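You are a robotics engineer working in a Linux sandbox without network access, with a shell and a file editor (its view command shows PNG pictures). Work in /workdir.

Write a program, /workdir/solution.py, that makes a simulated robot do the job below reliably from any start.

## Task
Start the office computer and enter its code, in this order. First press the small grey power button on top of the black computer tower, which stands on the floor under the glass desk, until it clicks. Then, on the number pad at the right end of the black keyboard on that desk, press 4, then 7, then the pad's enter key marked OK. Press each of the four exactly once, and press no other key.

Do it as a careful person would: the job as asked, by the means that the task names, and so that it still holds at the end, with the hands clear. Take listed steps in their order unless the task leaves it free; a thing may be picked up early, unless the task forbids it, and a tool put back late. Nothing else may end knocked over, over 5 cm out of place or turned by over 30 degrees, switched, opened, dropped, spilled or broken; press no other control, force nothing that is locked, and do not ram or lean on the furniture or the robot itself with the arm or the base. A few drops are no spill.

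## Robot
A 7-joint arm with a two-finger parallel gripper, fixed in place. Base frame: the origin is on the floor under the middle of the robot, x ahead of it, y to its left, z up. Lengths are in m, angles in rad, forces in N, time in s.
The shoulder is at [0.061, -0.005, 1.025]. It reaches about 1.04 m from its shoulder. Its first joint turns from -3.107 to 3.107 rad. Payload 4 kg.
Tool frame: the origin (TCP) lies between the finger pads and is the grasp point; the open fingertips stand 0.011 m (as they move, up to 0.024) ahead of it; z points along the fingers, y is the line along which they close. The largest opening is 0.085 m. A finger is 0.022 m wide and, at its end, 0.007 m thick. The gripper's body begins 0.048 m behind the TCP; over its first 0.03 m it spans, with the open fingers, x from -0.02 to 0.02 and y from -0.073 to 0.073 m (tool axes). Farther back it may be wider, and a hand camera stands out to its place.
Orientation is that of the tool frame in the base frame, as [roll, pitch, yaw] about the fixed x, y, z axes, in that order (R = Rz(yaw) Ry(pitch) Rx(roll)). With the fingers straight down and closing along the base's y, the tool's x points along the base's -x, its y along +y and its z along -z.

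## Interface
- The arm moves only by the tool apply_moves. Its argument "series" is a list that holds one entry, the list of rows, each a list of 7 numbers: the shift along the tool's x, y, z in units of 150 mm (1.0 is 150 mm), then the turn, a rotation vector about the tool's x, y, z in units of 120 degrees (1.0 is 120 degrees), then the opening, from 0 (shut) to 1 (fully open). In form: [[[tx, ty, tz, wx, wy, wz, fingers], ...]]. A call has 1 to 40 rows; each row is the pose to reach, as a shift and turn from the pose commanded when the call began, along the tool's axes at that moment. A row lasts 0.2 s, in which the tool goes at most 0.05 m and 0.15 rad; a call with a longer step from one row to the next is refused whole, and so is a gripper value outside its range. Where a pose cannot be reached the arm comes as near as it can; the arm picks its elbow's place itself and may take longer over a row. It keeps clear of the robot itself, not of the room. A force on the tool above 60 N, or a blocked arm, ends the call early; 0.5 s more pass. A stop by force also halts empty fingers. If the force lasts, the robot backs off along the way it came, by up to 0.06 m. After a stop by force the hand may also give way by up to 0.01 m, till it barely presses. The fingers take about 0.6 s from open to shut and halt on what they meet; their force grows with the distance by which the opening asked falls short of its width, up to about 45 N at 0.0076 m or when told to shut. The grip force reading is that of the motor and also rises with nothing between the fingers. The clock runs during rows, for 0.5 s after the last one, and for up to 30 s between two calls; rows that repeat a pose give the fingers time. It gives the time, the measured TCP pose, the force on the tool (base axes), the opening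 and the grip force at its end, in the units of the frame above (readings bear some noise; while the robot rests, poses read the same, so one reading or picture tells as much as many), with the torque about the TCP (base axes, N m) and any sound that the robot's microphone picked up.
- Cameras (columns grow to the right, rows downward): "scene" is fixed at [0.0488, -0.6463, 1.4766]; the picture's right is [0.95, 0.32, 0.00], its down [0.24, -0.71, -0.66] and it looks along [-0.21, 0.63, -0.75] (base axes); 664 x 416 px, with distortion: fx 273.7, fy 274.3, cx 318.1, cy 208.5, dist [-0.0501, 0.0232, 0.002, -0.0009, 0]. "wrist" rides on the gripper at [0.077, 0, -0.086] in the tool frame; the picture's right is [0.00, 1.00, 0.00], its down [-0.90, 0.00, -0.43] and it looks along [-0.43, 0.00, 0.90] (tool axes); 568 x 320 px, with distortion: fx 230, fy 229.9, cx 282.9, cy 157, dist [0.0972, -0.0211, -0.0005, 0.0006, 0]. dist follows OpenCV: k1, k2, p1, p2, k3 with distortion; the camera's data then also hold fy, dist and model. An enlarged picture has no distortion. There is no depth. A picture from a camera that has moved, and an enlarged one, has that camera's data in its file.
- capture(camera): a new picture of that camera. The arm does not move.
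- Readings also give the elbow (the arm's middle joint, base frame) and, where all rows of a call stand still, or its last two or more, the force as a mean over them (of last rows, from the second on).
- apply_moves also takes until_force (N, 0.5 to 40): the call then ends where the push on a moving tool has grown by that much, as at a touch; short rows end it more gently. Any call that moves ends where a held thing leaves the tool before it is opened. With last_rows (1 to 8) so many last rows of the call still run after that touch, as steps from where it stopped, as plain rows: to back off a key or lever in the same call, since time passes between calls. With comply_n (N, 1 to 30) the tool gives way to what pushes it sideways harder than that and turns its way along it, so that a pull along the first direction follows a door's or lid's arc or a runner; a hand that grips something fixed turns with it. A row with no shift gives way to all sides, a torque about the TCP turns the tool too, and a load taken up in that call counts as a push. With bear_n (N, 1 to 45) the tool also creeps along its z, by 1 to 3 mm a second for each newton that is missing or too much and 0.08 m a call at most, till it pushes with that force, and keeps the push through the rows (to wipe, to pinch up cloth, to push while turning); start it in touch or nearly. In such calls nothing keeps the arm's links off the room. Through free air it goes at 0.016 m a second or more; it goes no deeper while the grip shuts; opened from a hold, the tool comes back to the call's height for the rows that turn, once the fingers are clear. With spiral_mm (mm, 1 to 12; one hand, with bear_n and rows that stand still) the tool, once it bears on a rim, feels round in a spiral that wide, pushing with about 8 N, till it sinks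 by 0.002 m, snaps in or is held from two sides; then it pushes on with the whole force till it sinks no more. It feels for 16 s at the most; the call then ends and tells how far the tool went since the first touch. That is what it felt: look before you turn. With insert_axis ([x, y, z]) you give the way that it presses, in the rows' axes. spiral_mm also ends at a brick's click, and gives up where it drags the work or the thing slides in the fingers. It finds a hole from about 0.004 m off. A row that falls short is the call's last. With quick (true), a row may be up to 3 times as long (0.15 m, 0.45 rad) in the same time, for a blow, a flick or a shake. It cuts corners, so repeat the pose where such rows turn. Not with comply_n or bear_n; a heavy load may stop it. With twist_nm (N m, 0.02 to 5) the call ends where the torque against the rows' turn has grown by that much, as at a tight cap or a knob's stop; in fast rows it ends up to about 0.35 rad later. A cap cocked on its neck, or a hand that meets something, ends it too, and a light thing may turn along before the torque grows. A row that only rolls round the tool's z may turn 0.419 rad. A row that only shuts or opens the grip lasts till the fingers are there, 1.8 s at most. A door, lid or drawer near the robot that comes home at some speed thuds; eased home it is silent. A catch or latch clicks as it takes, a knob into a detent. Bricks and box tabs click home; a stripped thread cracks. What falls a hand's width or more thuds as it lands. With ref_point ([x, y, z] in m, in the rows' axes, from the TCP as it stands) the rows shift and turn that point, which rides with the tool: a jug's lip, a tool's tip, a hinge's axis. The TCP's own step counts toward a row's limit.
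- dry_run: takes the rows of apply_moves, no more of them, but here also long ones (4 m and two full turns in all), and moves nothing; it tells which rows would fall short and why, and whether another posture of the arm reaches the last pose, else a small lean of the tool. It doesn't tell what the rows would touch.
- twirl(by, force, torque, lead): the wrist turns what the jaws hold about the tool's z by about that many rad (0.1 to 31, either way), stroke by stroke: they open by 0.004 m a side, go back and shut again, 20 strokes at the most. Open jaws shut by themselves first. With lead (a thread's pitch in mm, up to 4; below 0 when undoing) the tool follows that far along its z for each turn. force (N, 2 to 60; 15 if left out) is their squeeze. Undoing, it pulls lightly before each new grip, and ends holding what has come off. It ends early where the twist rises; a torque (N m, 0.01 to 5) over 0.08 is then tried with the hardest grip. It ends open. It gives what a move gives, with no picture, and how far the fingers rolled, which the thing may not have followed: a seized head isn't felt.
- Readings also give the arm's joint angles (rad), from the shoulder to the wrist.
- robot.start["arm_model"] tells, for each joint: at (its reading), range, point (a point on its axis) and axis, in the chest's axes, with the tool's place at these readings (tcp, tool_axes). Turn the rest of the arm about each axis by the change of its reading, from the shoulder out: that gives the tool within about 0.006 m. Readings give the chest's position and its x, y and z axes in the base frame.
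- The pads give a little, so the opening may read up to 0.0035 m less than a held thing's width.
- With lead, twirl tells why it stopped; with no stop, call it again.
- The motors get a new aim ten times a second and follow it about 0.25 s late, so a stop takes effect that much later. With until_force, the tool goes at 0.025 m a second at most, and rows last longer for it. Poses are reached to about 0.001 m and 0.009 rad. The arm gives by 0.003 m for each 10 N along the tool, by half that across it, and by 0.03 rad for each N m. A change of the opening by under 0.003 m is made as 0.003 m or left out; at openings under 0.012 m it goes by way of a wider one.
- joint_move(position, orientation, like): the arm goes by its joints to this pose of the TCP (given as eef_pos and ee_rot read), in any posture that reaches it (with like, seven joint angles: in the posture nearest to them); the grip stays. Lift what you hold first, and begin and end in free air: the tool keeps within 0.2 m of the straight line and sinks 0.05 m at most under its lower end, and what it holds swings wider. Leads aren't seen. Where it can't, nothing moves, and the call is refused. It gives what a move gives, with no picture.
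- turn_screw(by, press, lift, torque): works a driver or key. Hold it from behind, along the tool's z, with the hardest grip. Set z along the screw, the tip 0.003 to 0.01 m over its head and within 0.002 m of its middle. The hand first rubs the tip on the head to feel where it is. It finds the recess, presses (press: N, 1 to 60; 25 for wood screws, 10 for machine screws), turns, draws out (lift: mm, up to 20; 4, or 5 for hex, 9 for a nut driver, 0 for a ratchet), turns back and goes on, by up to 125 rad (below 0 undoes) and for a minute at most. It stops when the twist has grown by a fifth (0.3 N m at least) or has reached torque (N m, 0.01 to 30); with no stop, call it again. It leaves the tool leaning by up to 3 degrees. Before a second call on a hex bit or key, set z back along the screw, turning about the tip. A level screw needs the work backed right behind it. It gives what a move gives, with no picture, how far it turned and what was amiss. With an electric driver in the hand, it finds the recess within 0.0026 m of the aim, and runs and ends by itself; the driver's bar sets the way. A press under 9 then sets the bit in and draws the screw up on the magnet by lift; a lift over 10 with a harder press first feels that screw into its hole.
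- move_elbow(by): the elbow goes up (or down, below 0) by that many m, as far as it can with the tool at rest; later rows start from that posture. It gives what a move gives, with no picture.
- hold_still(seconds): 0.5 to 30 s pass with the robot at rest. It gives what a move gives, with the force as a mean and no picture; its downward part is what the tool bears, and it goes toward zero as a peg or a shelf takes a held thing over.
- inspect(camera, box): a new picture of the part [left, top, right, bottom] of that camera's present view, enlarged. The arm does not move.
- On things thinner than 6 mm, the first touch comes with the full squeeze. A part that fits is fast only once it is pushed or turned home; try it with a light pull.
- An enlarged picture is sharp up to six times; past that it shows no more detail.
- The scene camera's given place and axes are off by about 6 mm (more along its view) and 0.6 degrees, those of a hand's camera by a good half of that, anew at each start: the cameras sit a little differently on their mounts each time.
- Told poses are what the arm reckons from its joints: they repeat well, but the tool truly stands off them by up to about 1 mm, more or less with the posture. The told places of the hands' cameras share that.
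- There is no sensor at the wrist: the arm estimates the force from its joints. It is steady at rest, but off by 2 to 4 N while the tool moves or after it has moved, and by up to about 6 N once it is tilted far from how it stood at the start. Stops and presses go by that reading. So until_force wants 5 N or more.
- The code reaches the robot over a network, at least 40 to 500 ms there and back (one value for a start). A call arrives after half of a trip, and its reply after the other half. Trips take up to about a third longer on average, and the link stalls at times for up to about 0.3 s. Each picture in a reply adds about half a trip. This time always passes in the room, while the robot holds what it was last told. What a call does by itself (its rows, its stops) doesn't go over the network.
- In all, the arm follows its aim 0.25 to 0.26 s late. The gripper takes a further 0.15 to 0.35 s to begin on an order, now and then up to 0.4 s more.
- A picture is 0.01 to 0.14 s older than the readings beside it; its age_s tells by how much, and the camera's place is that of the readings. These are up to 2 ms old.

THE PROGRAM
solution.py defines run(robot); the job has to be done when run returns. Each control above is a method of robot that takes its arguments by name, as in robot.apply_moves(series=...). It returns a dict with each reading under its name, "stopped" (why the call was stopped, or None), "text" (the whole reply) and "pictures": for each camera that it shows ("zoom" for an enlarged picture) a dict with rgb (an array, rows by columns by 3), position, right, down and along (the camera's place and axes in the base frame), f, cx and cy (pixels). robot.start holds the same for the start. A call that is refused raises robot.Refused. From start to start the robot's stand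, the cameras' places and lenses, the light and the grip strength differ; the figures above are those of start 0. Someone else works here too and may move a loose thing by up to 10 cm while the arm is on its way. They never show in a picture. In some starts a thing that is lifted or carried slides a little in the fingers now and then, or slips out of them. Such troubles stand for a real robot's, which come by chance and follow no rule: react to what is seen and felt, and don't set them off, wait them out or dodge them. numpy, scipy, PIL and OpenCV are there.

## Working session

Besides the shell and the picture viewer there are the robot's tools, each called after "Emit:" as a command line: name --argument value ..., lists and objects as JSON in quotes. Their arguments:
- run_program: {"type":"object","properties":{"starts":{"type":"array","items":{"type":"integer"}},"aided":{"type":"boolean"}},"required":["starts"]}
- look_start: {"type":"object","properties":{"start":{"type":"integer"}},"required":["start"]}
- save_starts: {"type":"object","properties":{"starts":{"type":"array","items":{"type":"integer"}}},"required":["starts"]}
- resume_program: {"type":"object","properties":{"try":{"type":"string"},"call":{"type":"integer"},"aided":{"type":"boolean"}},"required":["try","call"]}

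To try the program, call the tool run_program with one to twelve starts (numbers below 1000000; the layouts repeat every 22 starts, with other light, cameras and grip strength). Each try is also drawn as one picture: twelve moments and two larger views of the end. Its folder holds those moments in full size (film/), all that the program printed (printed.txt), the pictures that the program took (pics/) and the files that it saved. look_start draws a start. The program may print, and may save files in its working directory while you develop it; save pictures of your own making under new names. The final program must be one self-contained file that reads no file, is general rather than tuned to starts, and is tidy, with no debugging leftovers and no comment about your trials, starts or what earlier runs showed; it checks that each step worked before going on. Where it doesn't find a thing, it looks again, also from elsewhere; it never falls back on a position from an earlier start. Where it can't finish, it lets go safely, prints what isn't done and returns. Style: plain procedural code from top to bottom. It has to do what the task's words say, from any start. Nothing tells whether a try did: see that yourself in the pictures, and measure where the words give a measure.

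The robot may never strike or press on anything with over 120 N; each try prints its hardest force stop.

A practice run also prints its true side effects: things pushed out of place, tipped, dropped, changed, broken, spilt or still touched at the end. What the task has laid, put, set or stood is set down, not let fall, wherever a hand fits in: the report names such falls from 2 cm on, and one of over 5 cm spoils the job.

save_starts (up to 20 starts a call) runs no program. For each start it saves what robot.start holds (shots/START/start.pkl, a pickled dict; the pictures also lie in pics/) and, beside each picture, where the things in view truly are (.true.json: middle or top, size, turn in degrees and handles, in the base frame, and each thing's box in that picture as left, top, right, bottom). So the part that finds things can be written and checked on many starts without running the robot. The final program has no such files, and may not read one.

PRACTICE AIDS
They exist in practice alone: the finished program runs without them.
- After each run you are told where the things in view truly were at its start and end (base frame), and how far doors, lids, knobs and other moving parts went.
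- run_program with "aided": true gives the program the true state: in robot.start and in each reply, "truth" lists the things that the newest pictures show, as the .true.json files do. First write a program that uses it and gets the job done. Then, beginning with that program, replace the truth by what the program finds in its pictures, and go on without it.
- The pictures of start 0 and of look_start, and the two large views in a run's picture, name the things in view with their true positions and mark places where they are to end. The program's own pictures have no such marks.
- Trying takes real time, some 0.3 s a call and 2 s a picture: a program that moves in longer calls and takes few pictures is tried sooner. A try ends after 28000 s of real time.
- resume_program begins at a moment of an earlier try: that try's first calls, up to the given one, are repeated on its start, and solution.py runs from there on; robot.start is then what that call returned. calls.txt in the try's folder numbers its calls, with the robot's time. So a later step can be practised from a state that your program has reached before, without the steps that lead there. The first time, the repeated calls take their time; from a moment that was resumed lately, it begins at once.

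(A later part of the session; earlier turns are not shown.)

View /workdir/pics/m_scene0.png

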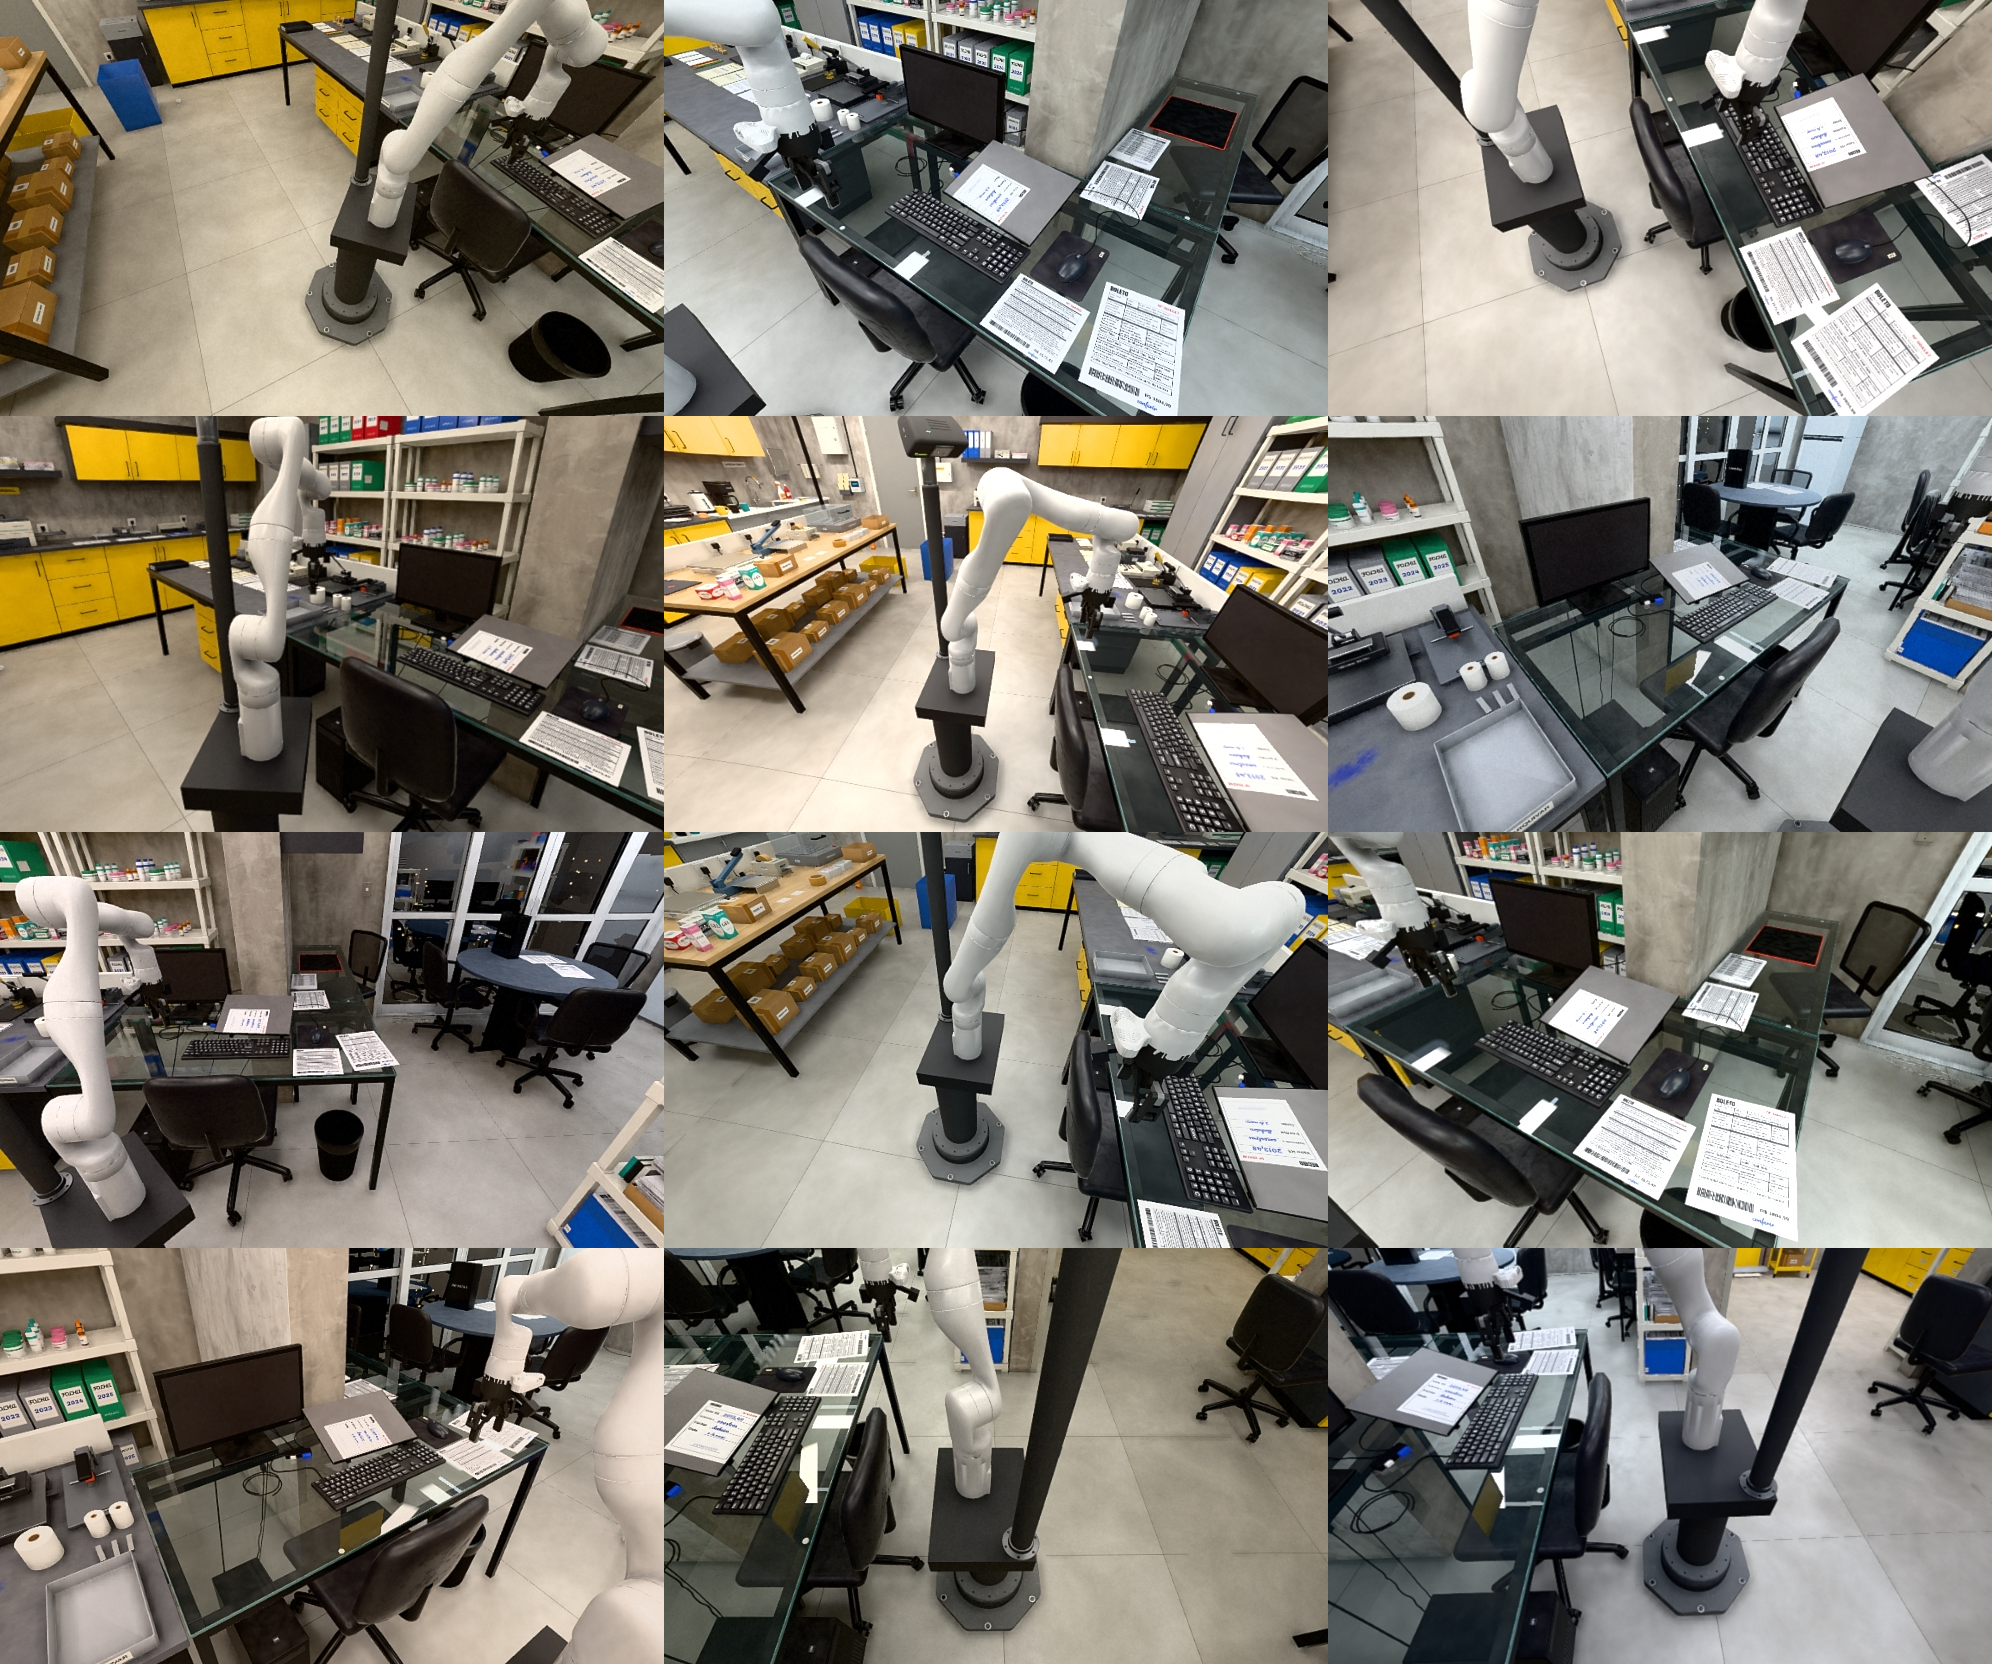

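View /workdir/pics/m_wrist0.png

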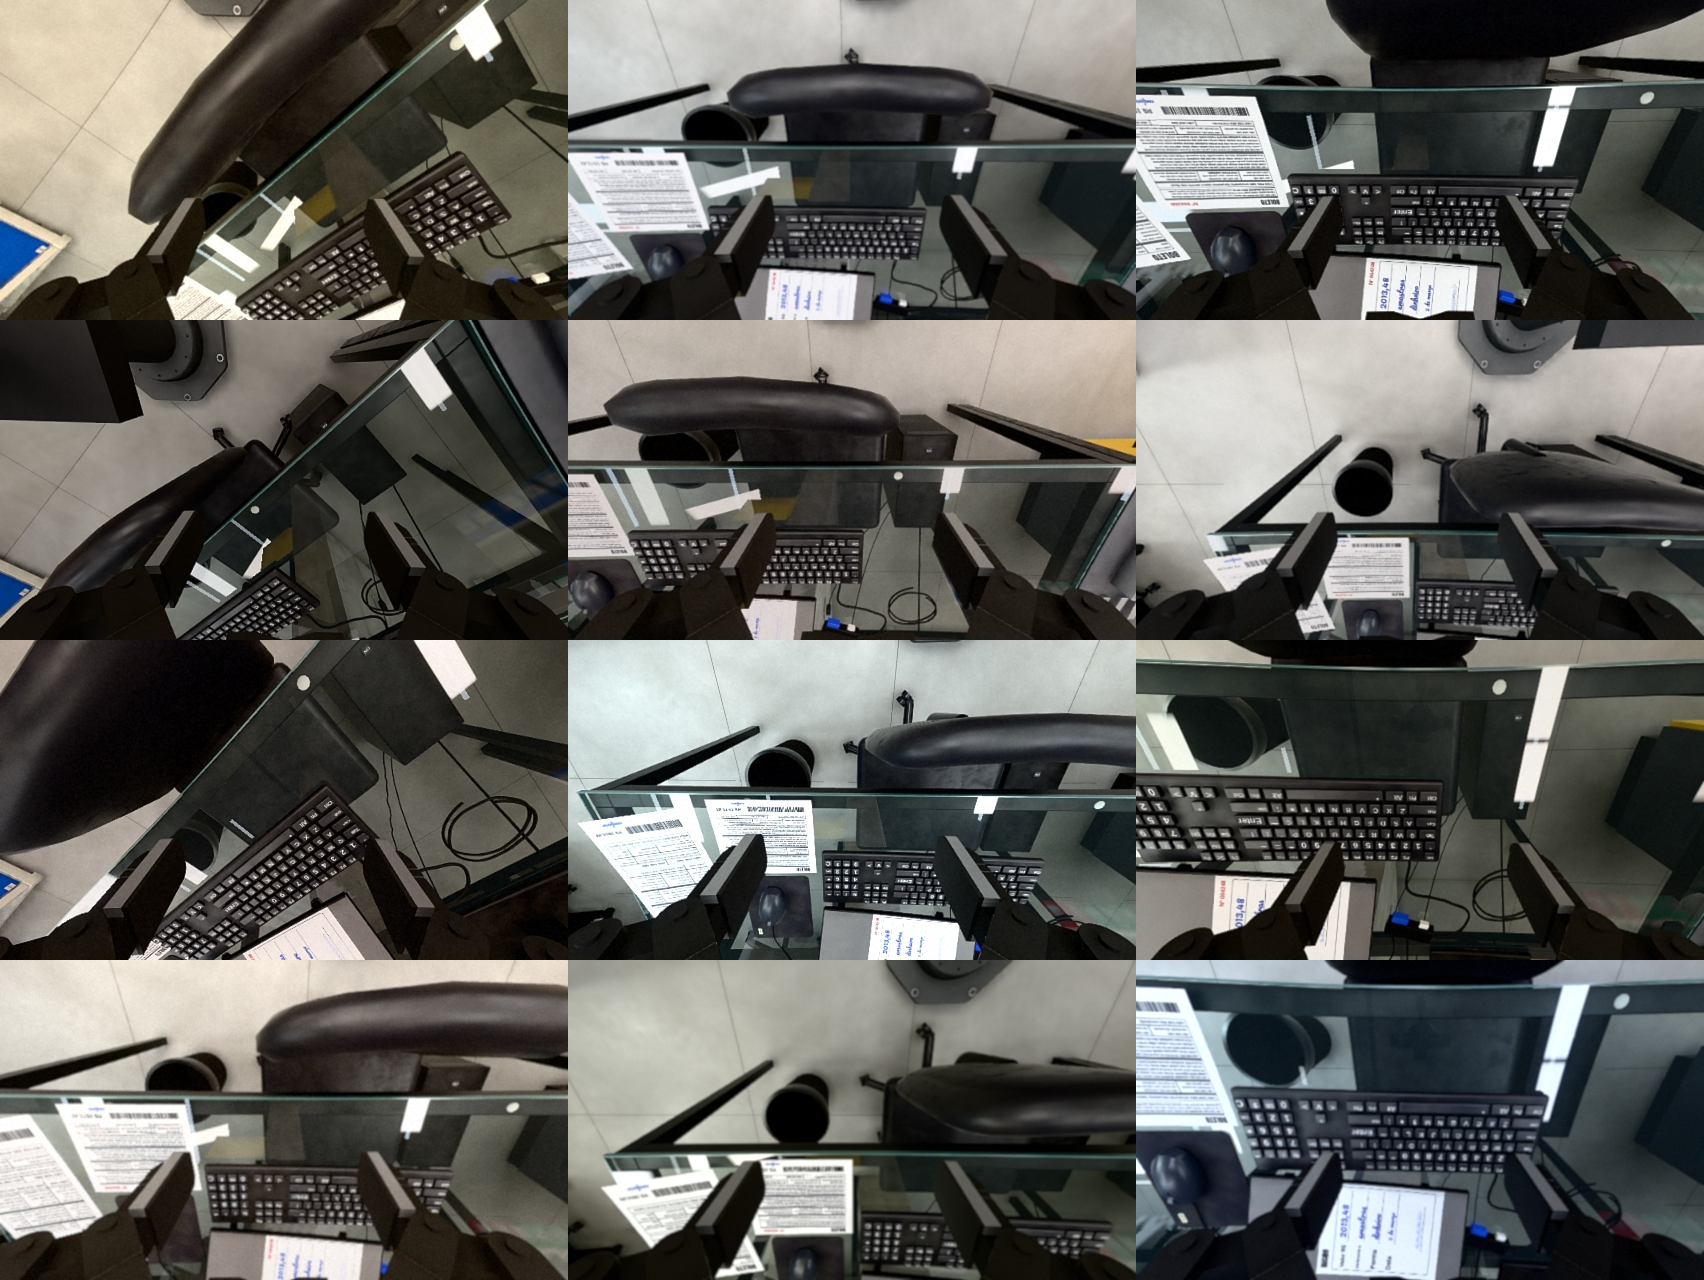

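View /workdir/pics/m_wrist1.png

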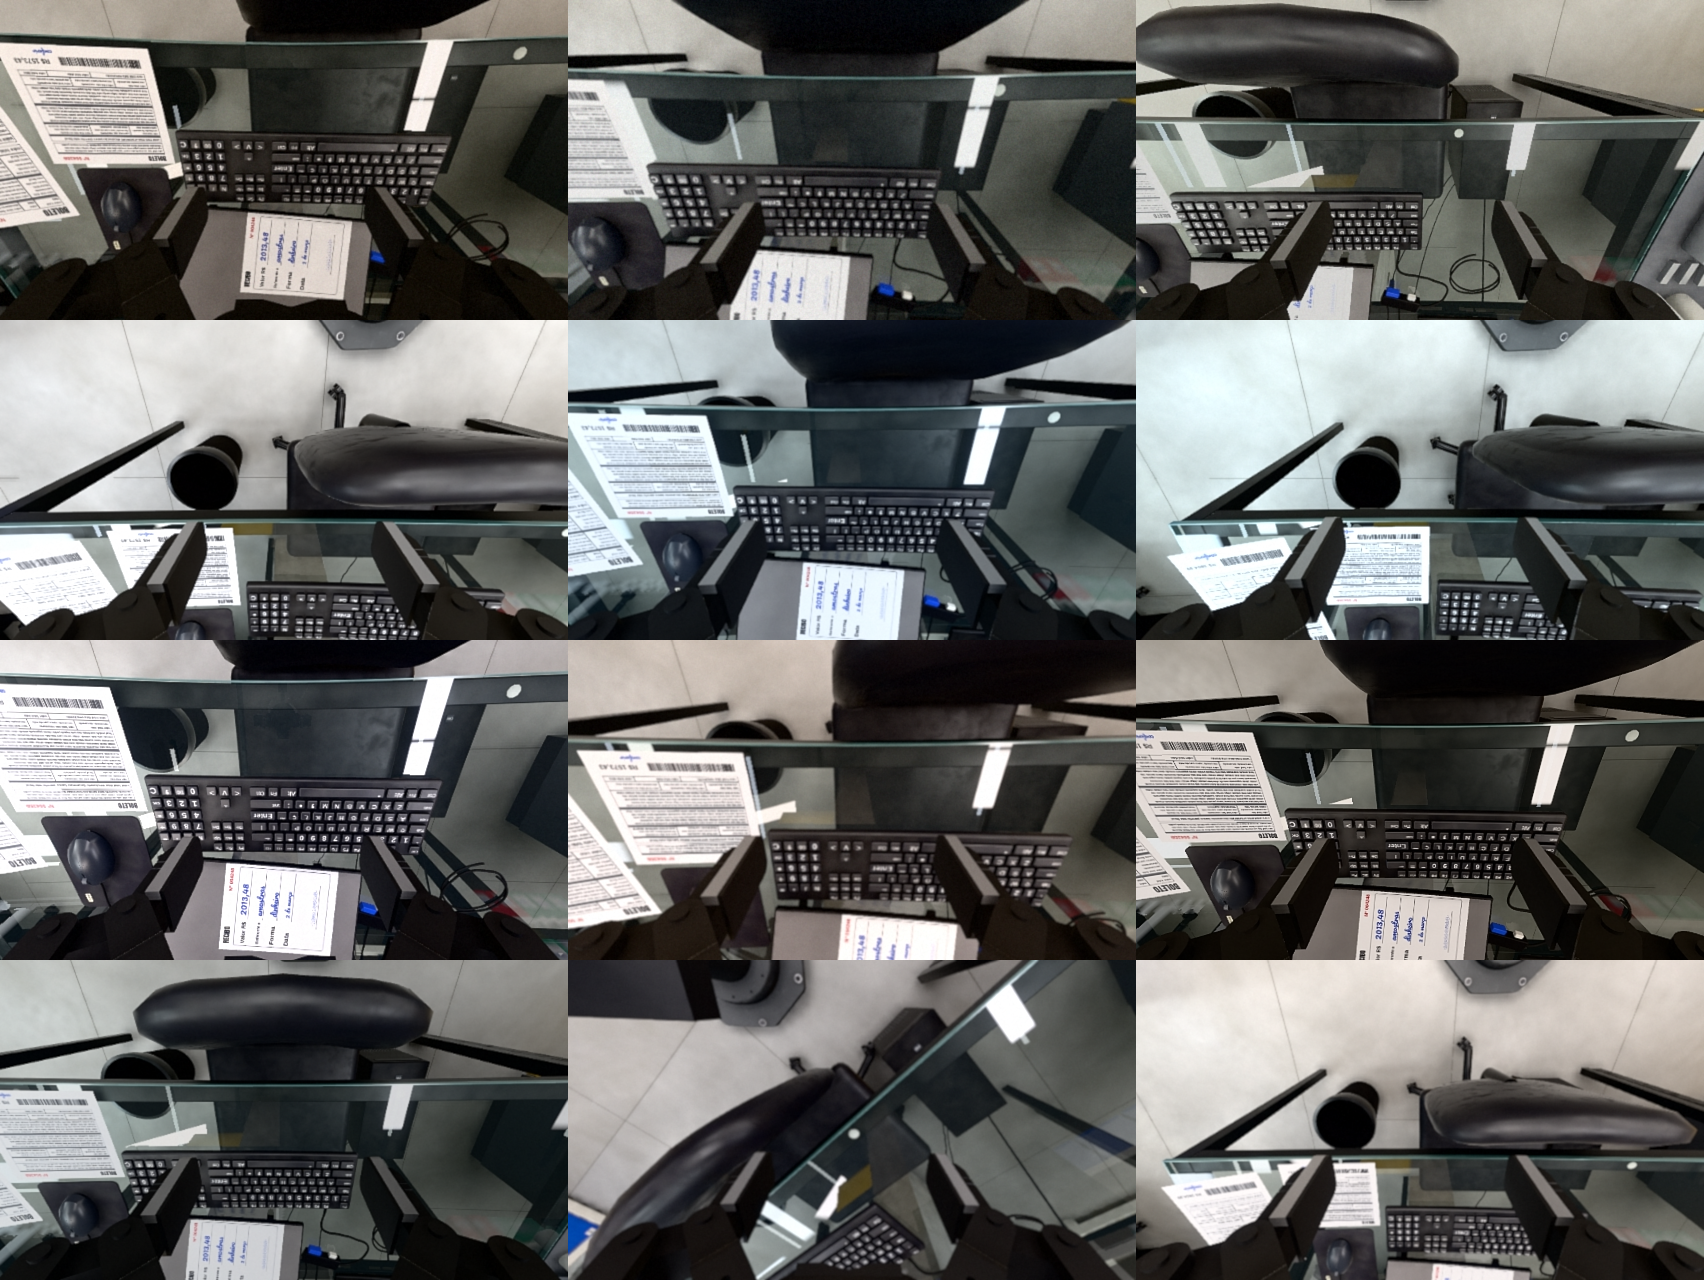

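```bash
cd /workdir; cat > lib_explore.py <<'E'
import numpy as np, pickle, cv2
from scipy.spatial.transform import Rotation as Rot
LOG=[]
def pose(r):
    return np.array(r['eef_pos'],float), Rot.from_euler('xyz',r['ee_rot']).as_matrix()
def fk(model,q,chest=(0,0,1.0248)):
    T=np.eye(4); pts=[]; axs=[]
    for a,p,ax,qi in zip(model['at'],model['point'],model['axis'],q):
        p=np.array(p);ax=np.array(ax)/np.linalg.norm(ax)
        pts.append(T[:3,:3]@p+T[:3,3]+chest); axs.append(T[:3,:3]@ax)
        M=np.eye(4); M[:3,:3]=Rot.from_rotvec(ax*(qi-a)).as_matrix(); M[:3,3]=p-M[:3,:3]@p
        T=T@M
    return T[:3,:3]@model['tcp']+T[:3,3]+chest, T[:3,:3]@np.array(model['tool_axes']).T, np.array(pts), np.array(axs)
def ik(model,p,R,q0,qpref=None):
    from scipy.optimize import least_squares
    lo,hi=np.array(model['range']).T
    qpref=q0 if qpref is None else qpref
    def f(q):
        P,Rr,_,_=fk(model,q)
        return np.r_[(P-p)*10,Rot.from_matrix(Rr@R.T).as_rotvec()*3,0.02*(q-qpref)]
    s=least_squares(f,np.clip(q0,lo+.02,hi-.02),bounds=(lo+.01,hi-.01))
    return s.x,np.linalg.norm(s.fun[:6])
def toolR(heading,tilt,roll=0.0):
    """fingers tilted towards heading; roll 0: camera on the far/top side"""
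    h=np.array([np.cos(heading),np.sin(heading),0]);up=np.array([0,0,1.])
    z=h*np.sin(tilt)-up*np.cos(tilt); x=h*np.cos(tilt)+up*np.sin(tilt)
    return np.c_[x,np.cross(z,x),z]@Rot.from_rotvec([0,0,roll]).as_matrix()
def show(tag,r):
    print(tag,'|',r['text'].replace('\n',' ; '))
def snap(robot,tag,cam='wrist',box=None):
    r=robot.capture(camera=cam) if box is None else robot.inspect(camera=cam,box=box)
    LOG.append((tag,r)); return r
def jm(robot,st,p,R,qpref=None):
    m=robot.start['arm_model']
    q0=np.array(st['joint angles']) if qpref is None else np.array(qpref)
    q,e=ik(m,np.array(p),R,q0)
    r=robot.joint_move(position=[float(v) for v in p],orientation=Rot.from_matrix(R).as_euler('xyz').tolist(),like=q.tolist())
    print('jm',np.round(q,3),round(e,4)); show('jm',r)
    return r
def save(name='log.pkl'):
    pickle.dump(LOG,open(name,'wb'))
E
cat lib_explore.py > solution.py; cat >> solution.py <<'E'
def run(robot):
    st=robot.start
    d=np.radians
    st=jm(robot,st,[0.55,-0.1,1.1],toolR(0,d(25.5)),[0.2,0.3,0,1.5,0,1.0,0.0])
    r=snap(robot,'a'); print(r.keys(), r['pictures'].keys())
    r=snap(robot,'az',box=[142,80,426,240]); print({k:(v if k!='rgb' else v.shape) for k,v in r['pictures']['zoom'].items()})
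    st=jm(robot,st,[0.70,-0.32,0.86],toolR(0,d(25.5)))
    snap(robot,'b'); snap(robot,'bz',box=[184,60,384,240])
    r=robot.apply_moves(series=[[[0,0,0,0,0,0,0]]]); show('close',r); LOG.append(('c',r)); print(r['pictures'].keys())
    snap(robot,'cz',box=[234,140,334,240])
    st=jm(robot,st,[0.55,-0.1,1.1],toolR(0,d(25.5)))
    st=jm(robot,st,[0.35,0.1,1.15],toolR(0,d(25.5)))
    snap(robot,'d')
    snap(robot,'dz',box=[234,140,334,240])
    st=jm(robot,st,[0.35,0.35,1.1],toolR(0,d(35.5)))
    snap(robot,'e')
    st=jm(robot,st,[0.30,0.38,0.95],toolR(0,d(50)))
    snap(robot,'f')
    snap(robot,'fz',box=[204,80,404,240])
    st=jm(robot,st,[0.33,0.45,0.95],toolR(d(-45),d(60)))
    snap(robot,'g')
    save()
E
```

```text
(no output)
```

Emit:
run_program --starts '[1]' --aided true

```text
start 1: the program crashed; ended at 23 s after 13 calls; force stops 0; side effects: none; picture: runs/003_start1/film.png
truly, at the start (base frame, m): computer power key middle [0.64, 0.29, 0.373], slid to -0.0 (shut 0.0, open 0.002); keypad four key middle [0.729, -0.318, 0.768], slid to -0.0 (shut 0.0, open 0.002); keypad seven key middle [0.749, -0.318, 0.768], slid to -0.0 (shut 0.0, open 0.002); keypad enter key middle [0.707, -0.374, 0.768], slid to -0.0 (shut 0.0, open 0.002); wide return key middle [0.731, -0.215, 0.768], slid to -0.0 (shut 0.0, open 0.002); keyboard middle [0.741, -0.168, 0.76], turned -91.0 degrees; number row seven key middle [0.774, -0.096, 0.768], slid to -0.0 (shut 0.0, open 0.002); number row eight key middle [0.773, -0.115, 0.768], slid to -0.0 (shut 0.0, open 0.002); keypad zero key middle [0.688, -0.317, 0.768], slid to -0.0 (shut 0.0, open 0.002); number row six key middle [0.774, -0.077, 0.768], slid to -0.0 (shut 0.0, open 0.002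); number row nine key middle [0.773, -0.134, 0.768], slid to -0.0 (shut 0.0, open 0.002); number row five key middle [0.774, -0.059, 0.768], slid to -0.0 (shut 0.0, open 0.002); number row zero key middle [0.773, -0.152, 0.768], slid to -0.0 (shut 0.0, open 0.002); number row four key middle [0.775, -0.04, 0.768], slid to -0.0 (shut 0.0, open 0.002); number row three key middle [0.775, -0.021, 0.768], slid to -0.0 (shut 0.0, open 0.002); number row two key middle [0.775, -0.003, 0.768], slid to -0.0 (shut 0.0, open 0.002)
truly, at the end (base frame, m): computer power key middle [0.64, 0.29, 0.373], slid to -0.0 (shut 0.0, open 0.002); keypad four key middle [0.729, -0.318, 0.768], slid to -0.0 (shut 0.0, open 0.002); keypad seven key middle [0.749, -0.318, 0.768], slid to -0.0 (shut 0.0, open 0.002); keypad enter key middle [0.707, -0.374, 0.768], slid to -0.0 (shut 0.0, open 0.002)
truly, parts that move: computer power key slides from 0 (shut) to 2 (open) mm: -0 at the start, -0 to -0 on the way, -0 at the end; keypad four key slides from 0 (shut) to 2 (open) mm: -0 at the start, -0 to -0 on the way, -0 at the end; keypad seven key slides from 0 (shut) to 2 (open) mm: -0 at the start, -0 to -0 on the way, -0 at the end; keypad enter key slides from 0 (shut) to 2 (open) mm: -0 at the start, -0 to -0 on the way, -0 at the end; wide return key slides from 0 (shut) to 2 (open) mm: -0 at the start, -0 to -0 on the way, -0 at the end; number row seven key slides from 0 (shut) to 2 (open) mm: -0 at the start, -0 to -0 on the way, -0 at the end; number row eight key slides from 0 (shut) to 2 (open) mm: -0 at the start, -0 to -0 on the way, -0 at the end; keypad zero key slides from 0 (shut) to 2 (open) mm: -0 at the start, -0 to -0 on the way, -0 at the end
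04] ; ft_force: [-0.5, -0.2, 1.0] ; moment: [-0.01, 0.06, -0.01] ; gripper_width: 0.0853 ; grasp_force: 0.1 ; joint angles: [-0.569, 0.881, -0.009, 1.197, -0.346, 0.709, 0.785] ; elbow: [0.3309, -0.179, 1.2919] ; chest position: [-0.0001, 0.0001, 1.0246] ; chest axes: [[1.0, 0.0, 0.0], [0.0, 1.0, 0.0], [0.0, 0.0, 1.0]]
close | clock: 16.4 ; eef_pos: [0.7, -0.3199, 0.8601] ; ee_rot: [3.14, -0.443, -0.002] ; ft_force: [-0.5, -0.2, 1.0] ; mean force: [-0.46, -0.17, 1.0] ; moment: [-0.01, 0.06, -0.01] ; gripper_width: 0.0 ; grasp_force: 32.7 ; joint angles: [-0.567, 0.881, -0.009, 1.199, -0.346, 0.709, 0.784] ; elbow: [0.3309, -0.179, 1.2928] ; joints allow a turn about the tool's z of: [4.189, -2.967] ; chest position: [-0.0001, 0.0001, 1.0246] ; chest axes: [[1.0, 0.0, 0.0], [0.0, 1.0, 0.0], [0.0, 0.0, 1.0]]
dict_keys([])
jm [-0.35   0.151 -0.087  1.617 -0.125  0.946  0.318] 0.0002
jm | clock: 19.7 ; eef_pos: [0.5493, -0.0991, 1.1003] ; ee_rot: [-3.141, -0.447, 0.0] ; ft_force: [-0.9, 0.2, -0.4] ; moment: [0.01, -0.16, 0.03] ; gripper_width: 0.0 ; grasp_force: 32.8 ; joint angles: [-0.335, 0.147, -0.07, 1.623, -0.129, 0.942, 0.321] ; elbow: [0.116, -0.0249, 1.441] ; chest position: [-0.0001, 0.0001, 1.0246] ; chest axes: [[1.0, 0.0, 0.0], [0.0, 1.0, 0.0], [0.0, 0.0, 1.0]]
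jm [-0.333 -0.381 -0.505  1.855 -0.111  1.183 -0.163] 0.0002
jm | clock: 22.1 ; eef_pos: [0.3498, 0.1001, 1.1504] ; ee_rot: [-3.141, -0.447, 0.002] ; ft_force: [0.1, -1.0, 0.0] ; moment: [0.13, -0.03, 0.04] ; gripper_width: 0.0 ; grasp_force: 32.7 ; joint angles: [-0.328, -0.382, -0.503, 1.855, -0.11, 1.182, -0.164] ; elbow: [-0.0929, 0.0459, 1.4142] ; chest position: [-0.0001, 0.0001, 1.0246] ; chest axes: [[1.0, 0.0, 0.0], [0.0, 1.0, 0.0], [0.0, 0.0, 1.0]]
Traceback (most recent call last):
  File "solution.py", line 56, in run
    st=jm(robot,st,[0.35,0.35,1.1],toolR(0,d(35.5)))
  File "solution.py", line 37, in jm
    r=robot.joint_move(position=[float(v) for v in p],orientation=Rot.from_matrix(R).as_euler('xyz').tolist(),like=q.tolist())
Refused: it found no way there; nothing moved
```

```bash
cd /workdir; ls -R runs/003_start1 | head -60; cat runs/003_start1/calls.txt; cut -c1-420 runs/003_start1/printed.txt | head -12
```

```text
runs/003_start1:
calls.txt
film
film.png
pics
printed.txt
solution.py

runs/003_start1/film:
00_0s.png
01_0s.png
02_10s.png
03_10s.png
04_10s.png
05_16s.png
06_16s.png
07_22s.png
08_22s.png
09_22s.png
10_23s.png
11_23s.png

runs/003_start1/pics:
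000_scene.json
000_scene.png
000_wrist.json
000_wrist.png
003_wrist.json
003_wrist.png
004_zoom.json
004_zoom.png
006_wrist.json
006_wrist.png
007_zoom.json
007_zoom.png
010_zoom.json
010_zoom.png
014_wrist.json
014_wrist.png
015_zoom.json
015_zoom.png
1 9.9 s joint_move
2 10.2 s capture
3 10.6 s inspect
4 13.8 s joint_move
5 14.1 s capture
6 14.5 s inspect
7 16.4 s apply_moves
8 16.7 s inspect
9 19.7 s joint_move
10 22.1 s joint_move
11 22.4 s capture
12 22.8 s inspect
jm [-0.136  0.145  0.166  1.624 -0.184  0.953  0.369] 0.0002
jm | clock: 9.9 ; eef_pos: [0.5501, -0.1001, 1.1003] ; ee_rot: [-3.141, -0.441, -0.002] ; ft_force: [-0.8, 0.0, 0.3] ; moment: [-0.2, -0.05, 0.14] ; gripper_width: 0.0853 ; grasp_force: 0.1 ; joint angles: [-0.138, 0.147, 0.162, 1.62, -0.182, 0.958, 0.367] ; elbow: [0.121, -0.0139, 1.441] ; chest position: [-0.0001, 0.0001, 1.0246] ; chest axes: [[1.0, 0.0, 0.0], [0.0, 1.0, 0.0], [0.0, 0.0, 1.0]]
dict_keys(['stopped', 'text', 'taken', 'truth', 'pictures']) dict_keys(['wrist'])
{'position': array([ 0.5819, -0.1011,  1.2115]), 'right': array([-0.0013, -1.    , -0.0014]), 'down': array([-1.    ,  0.0013,  0.0026]), 'along': array([-0.0026,  0.0014, -1.    ]), 'f': 463.8, 'cx': 282.1, 'cy': 153.5, 'age_s': 0.11, 'rgb': (319, 568, 3)}
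jm [-0.576  0.882 -0.023  1.197 -0.334  0.708  0.782] 0.0002
jm | clock: 13.8 ; eef_pos: [0.7, -0.3203, 0.8599] ; ee_rot: [3.14, -0.443, -0.004] ; ft_force: [-0.5, -0.2, 1.0] ; moment: [-0.01, 0.06, -0.01] ; gripper_width: 0.0853 ; grasp_force: 0.1 ; joint angles: [-0.569, 0.881, -0.009, 1.197, -0.346, 0.709, 0.785] ; elbow: [0.3309, -0.179, 1.2919] ; chest position: [-0.0001, 0.0001, 1.0246] ; chest axes: [[1.0, 0.0, 0.0], [0.0, 1.0, 0.0], [0.0, 0.0, 1.0]]
close | clock: 16.4 ; eef_pos: [0.7, -0.3199, 0.8601] ; ee_rot: [3.14, -0.443, -0.002] ; ft_force: [-0.5, -0.2, 1.0] ; mean force: [-0.46, -0.17, 1.0] ; moment: [-0.01, 0.06, -0.01] ; gripper_width: 0.0 ; grasp_force: 32.7 ; joint angles: [-0.567, 0.881, -0.009, 1.199, -0.346, 0.709, 0.784] ; elbow: [0.3309, -0.179, 1.2928] ; joints allow a turn about the tool's z of: [4.189, -2.967] ; chest position: [-0.0001, 0.000
dict_keys([])
jm [-0.35   0.151 -0.087  1.617 -0.125  0.946  0.318] 0.0002
jm | clock: 19.7 ; eef_pos: [0.5493, -0.0991, 1.1003] ; ee_rot: [-3.141, -0.447, 0.0] ; ft_force: [-0.9, 0.2, -0.4] ; moment: [0.01, -0.16, 0.03] ; gripper_width: 0.0 ; grasp_force: 32.8 ; joint angles: [-0.335, 0.147, -0.07, 1.623, -0.129, 0.942, 0.321] ; elbow: [0.116, -0.0249, 1.441] ; chest position: [-0.0001, 0.0001, 1.0246] ; chest axes: [[1.0, 0.0, 0.0], [0.0, 1.0, 0.0], [0.0, 0.0, 1.0]]
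jm [-0.333 -0.381 -0.505  1.855 -0.111  1.183 -0.163] 0.0002
jm | clock: 22.1 ; eef_pos: [0.3498, 0.1001, 1.1504] ; ee_rot: [-3.141, -0.447, 0.002] ; ft_force: [0.1, -1.0, 0.0] ; moment: [0.13, -0.03, 0.04] ; gripper_width: 0.0 ; grasp_force: 32.7 ; joint angles: [-0.328, -0.382, -0.503, 1.855, -0.11, 1.182, -0.164] ; elbow: [-0.0929, 0.0459, 1.4142] ; chest position: [-0.0001, 0.0001, 1.0246] ; chest axes: [[1.0, 0.0, 0.0], [0.0, 1.0, 0.0], [0.0, 0.0, 1.0]]
```

View /workdir/runs/003_start1/film.png

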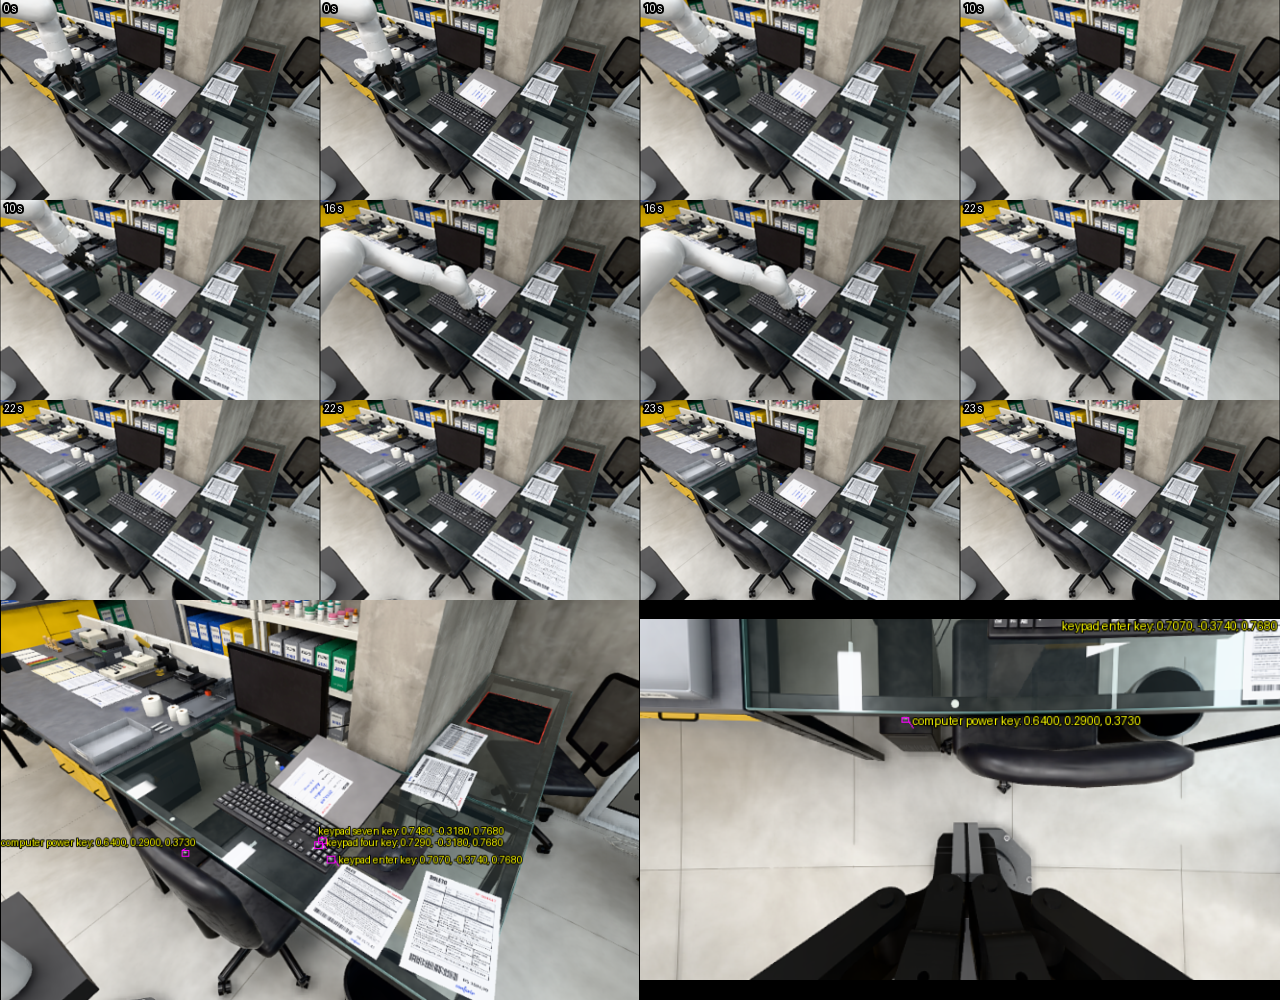

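```bash
cd /workdir; cat > mont.py <<'E'
import sys
from PIL import Image
out,cols,scale=sys.argv[1],int(sys.argv[2]),float(sys.argv[3]); ims=[Image.open(f).convert('RGB') for f in sys.argv[4:]]
ims=[i.resize((int(i.width*scale),int(i.height*scale)),Image.LANCZOS) for i in ims]
w=max(i.width for i in ims);h=max(i.height for i in ims)
M=Image.new('RGB',(w*cols,h*((len(ims)+cols-1)//cols)))
for k,i in enumerate(ims): M.paste(i,(k%cols*w,k//cols*h))
M.save(out); print([i.size for i in ims])
E
P=runs/003_start1/pics; python3 mont.py pics/a.png 2 1.5 $P/003_wrist.png $P/004_zoom.png $P/006_wrist.png $P/007_zoom.png $P/010_zoom.png $P/014_wrist.png; cat $P/007_zoom.json $P/010_zoom.json
```

```text
[(852, 480), (852, 478), (852, 480), (852, 478), (852, 478), (852, 480)]
{"position": [0.7316, -0.3208, 0.9714], "right": [-0.0036, -1.0, 0.0017], "down": [-1.0, 0.0036, 0.0009], "along": [-0.001, -0.0017, -1.0], "f": 413.4, "cx": 282.2, "cy": 171.5, "age_s": 0.106}{"position": [0.7316, -0.3208, 0.9714], "right": [-0.0036, -1.0, 0.0017], "down": [-1.0, 0.0036, 0.0009], "along": [-0.0009, -0.0017, -1.0], "f": 740.6, "cx": 280.5, "cy": 54.6, "age_s": 0.098}
```

View /workdir/pics/a.png

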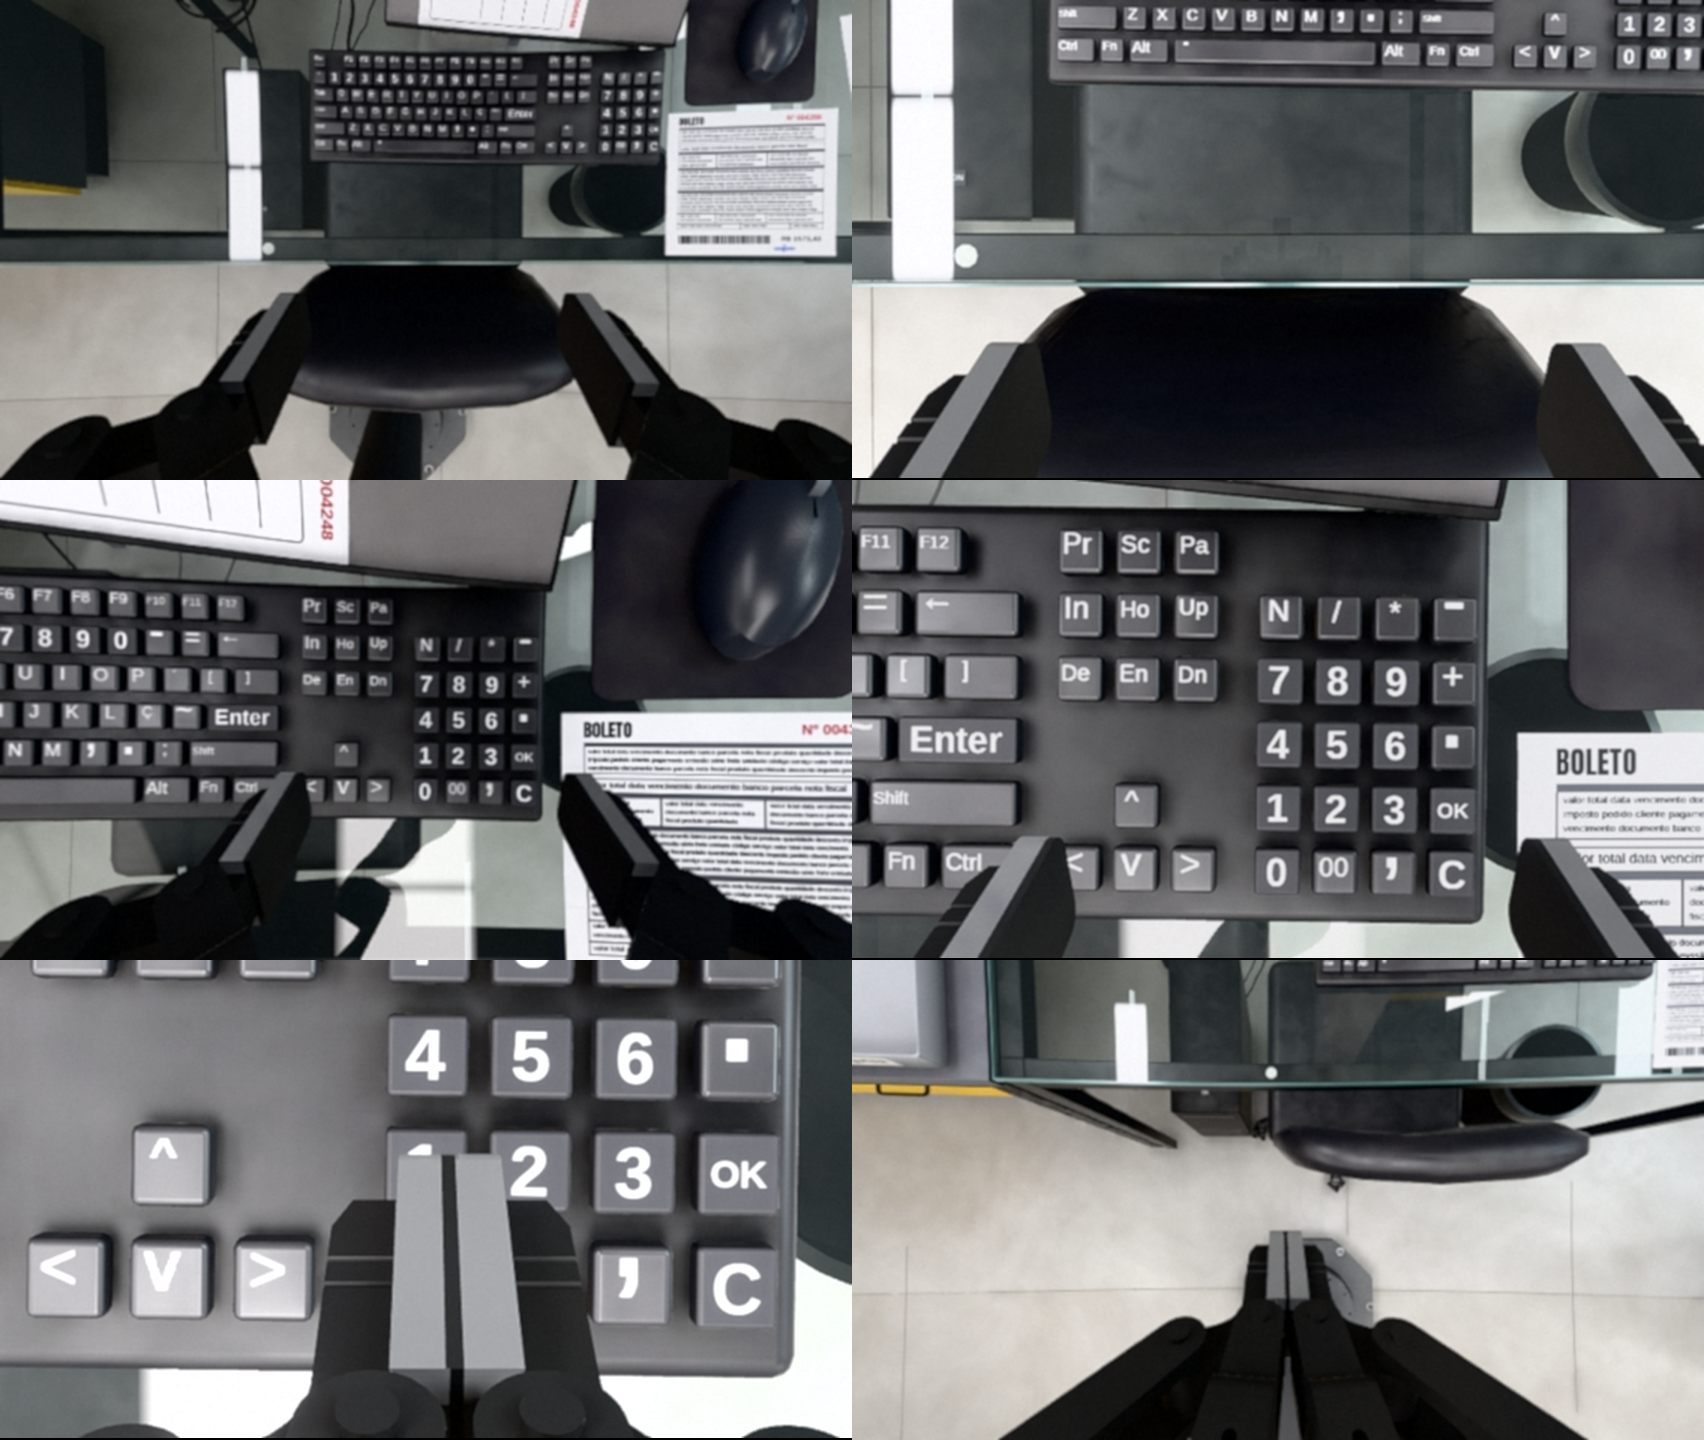

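```bash
cd /workdir; cat >> lib_explore.py <<'E'
def rows_to(st,p,R,grip,step=0.03,ang=0.1):
    p0,R0=pose(st)
    d=R0.T@(np.array(p)-p0); w=Rot.from_matrix(R0.T@R).as_rotvec()
    n=int(max(1,np.ceil(np.linalg.norm(d)/step),np.ceil(np.linalg.norm(w)/ang)))
    return [[*(d*k/n/0.15),*(w*k/n/np.radians(120)),grip] for k in range(1,n+1)]
def mv(robot,st,p,R,grip,**kw):
    rows=[[float(v) for v in r] for r in rows_to(st,p,R,grip)]
    r=robot.apply_moves(series=[rows],**kw)
    print('mv',np.round(p,3),'->',r['eef_pos'],r['ee_rot'],'q',r['joint angles'],'el',r['elbow'],'F',r['ft_force'],r['stopped'])
    return r
def proj(pic,P):
    d=np.array(P)-pic['position']; z=d@pic['along']
    x,y=d@pic['right']/z,d@pic['down']/z
    if 'dist' in pic:
        k=pic['dist'];r2=x*x+y*y;s=1+k[0]*r2+k[1]*r2*r2
        x,y=x*s+2*k[2]*x*y+k[3]*(r2+2*x*x),y*s+k[2]*(r2+2*y*y)+2*k[3]*x*y
    return np.array([pic['cx']+pic['f']*x,pic['cy']+pic.get('fy',pic['f'])*y])
def zoom_on(robot,tag,pic,P,w):
    u,v=proj(pic,P); h=w*320/568
    l=np.clip(u-w/2,0,568-w);t=np.clip(v-h/2,0,320-h)
    return snap(robot,tag,box=[int(l),int(t),int(l+w),int(t+h)])
E
cat lib_explore.py > solution.py; cat >> solution.py <<'E'
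def run(robot):
    st=robot.start
    d=np.radians
    B=np.array([0.64,0.29,0.375])
    st=jm(robot,st,[0.55,-0.1,1.1],toolR(0,d(25.5)),[0.2,0.3,0,1.5,0,1.0,0.0])
    print(robot.dry_run(series=[[[float(v) for v in rows_to(st,[0.42,0.29,1.0],toolR(0,d(25.5)),1)[-1]]]]))
    st=mv(robot,st,[0.45,0.29,1.05],toolR(0,d(25.5)),1)
    r=snap(robot,'a'); zoom_on(robot,'az',r['pictures']['wrist'],B,190)
    st=mv(robot,st,[0.38,0.30,0.95],toolR(0,d(25.5)),1)
    r=snap(robot,'b'); zoom_on(robot,'bz',r['pictures']['wrist'],B,95)
    st=mv(robot,st,[0.40,0.31,0.78],toolR(0,d(35)),0)
    r=snap(robot,'c'); zoom_on(robot,'cz',r['pictures']['wrist'],B,95)
    st=mv(robot,st,[0.44,0.31,0.58],toolR(0,d(45)),0)
    r=snap(robot,'d'); zoom_on(robot,'dz',r['pictures']['wrist'],B,95)
    st=mv(robot,st,[0.50,0.30,0.47],toolR(0,d(45)),0)
    r=snap(robot,'e'); zoom_on(robot,'ez',r['pictures']['wrist'],B,95)
    st=mv(robot,st,[0.60,0.29,0.43],toolR(0,d(45)),0)
    r=snap(robot,'f'); zoom_on(robot,'fz',r['pictures']['wrist'],B,95)
    snap(robot,'fs',cam='scene')
    save()
E
```

```text
(no output)
```

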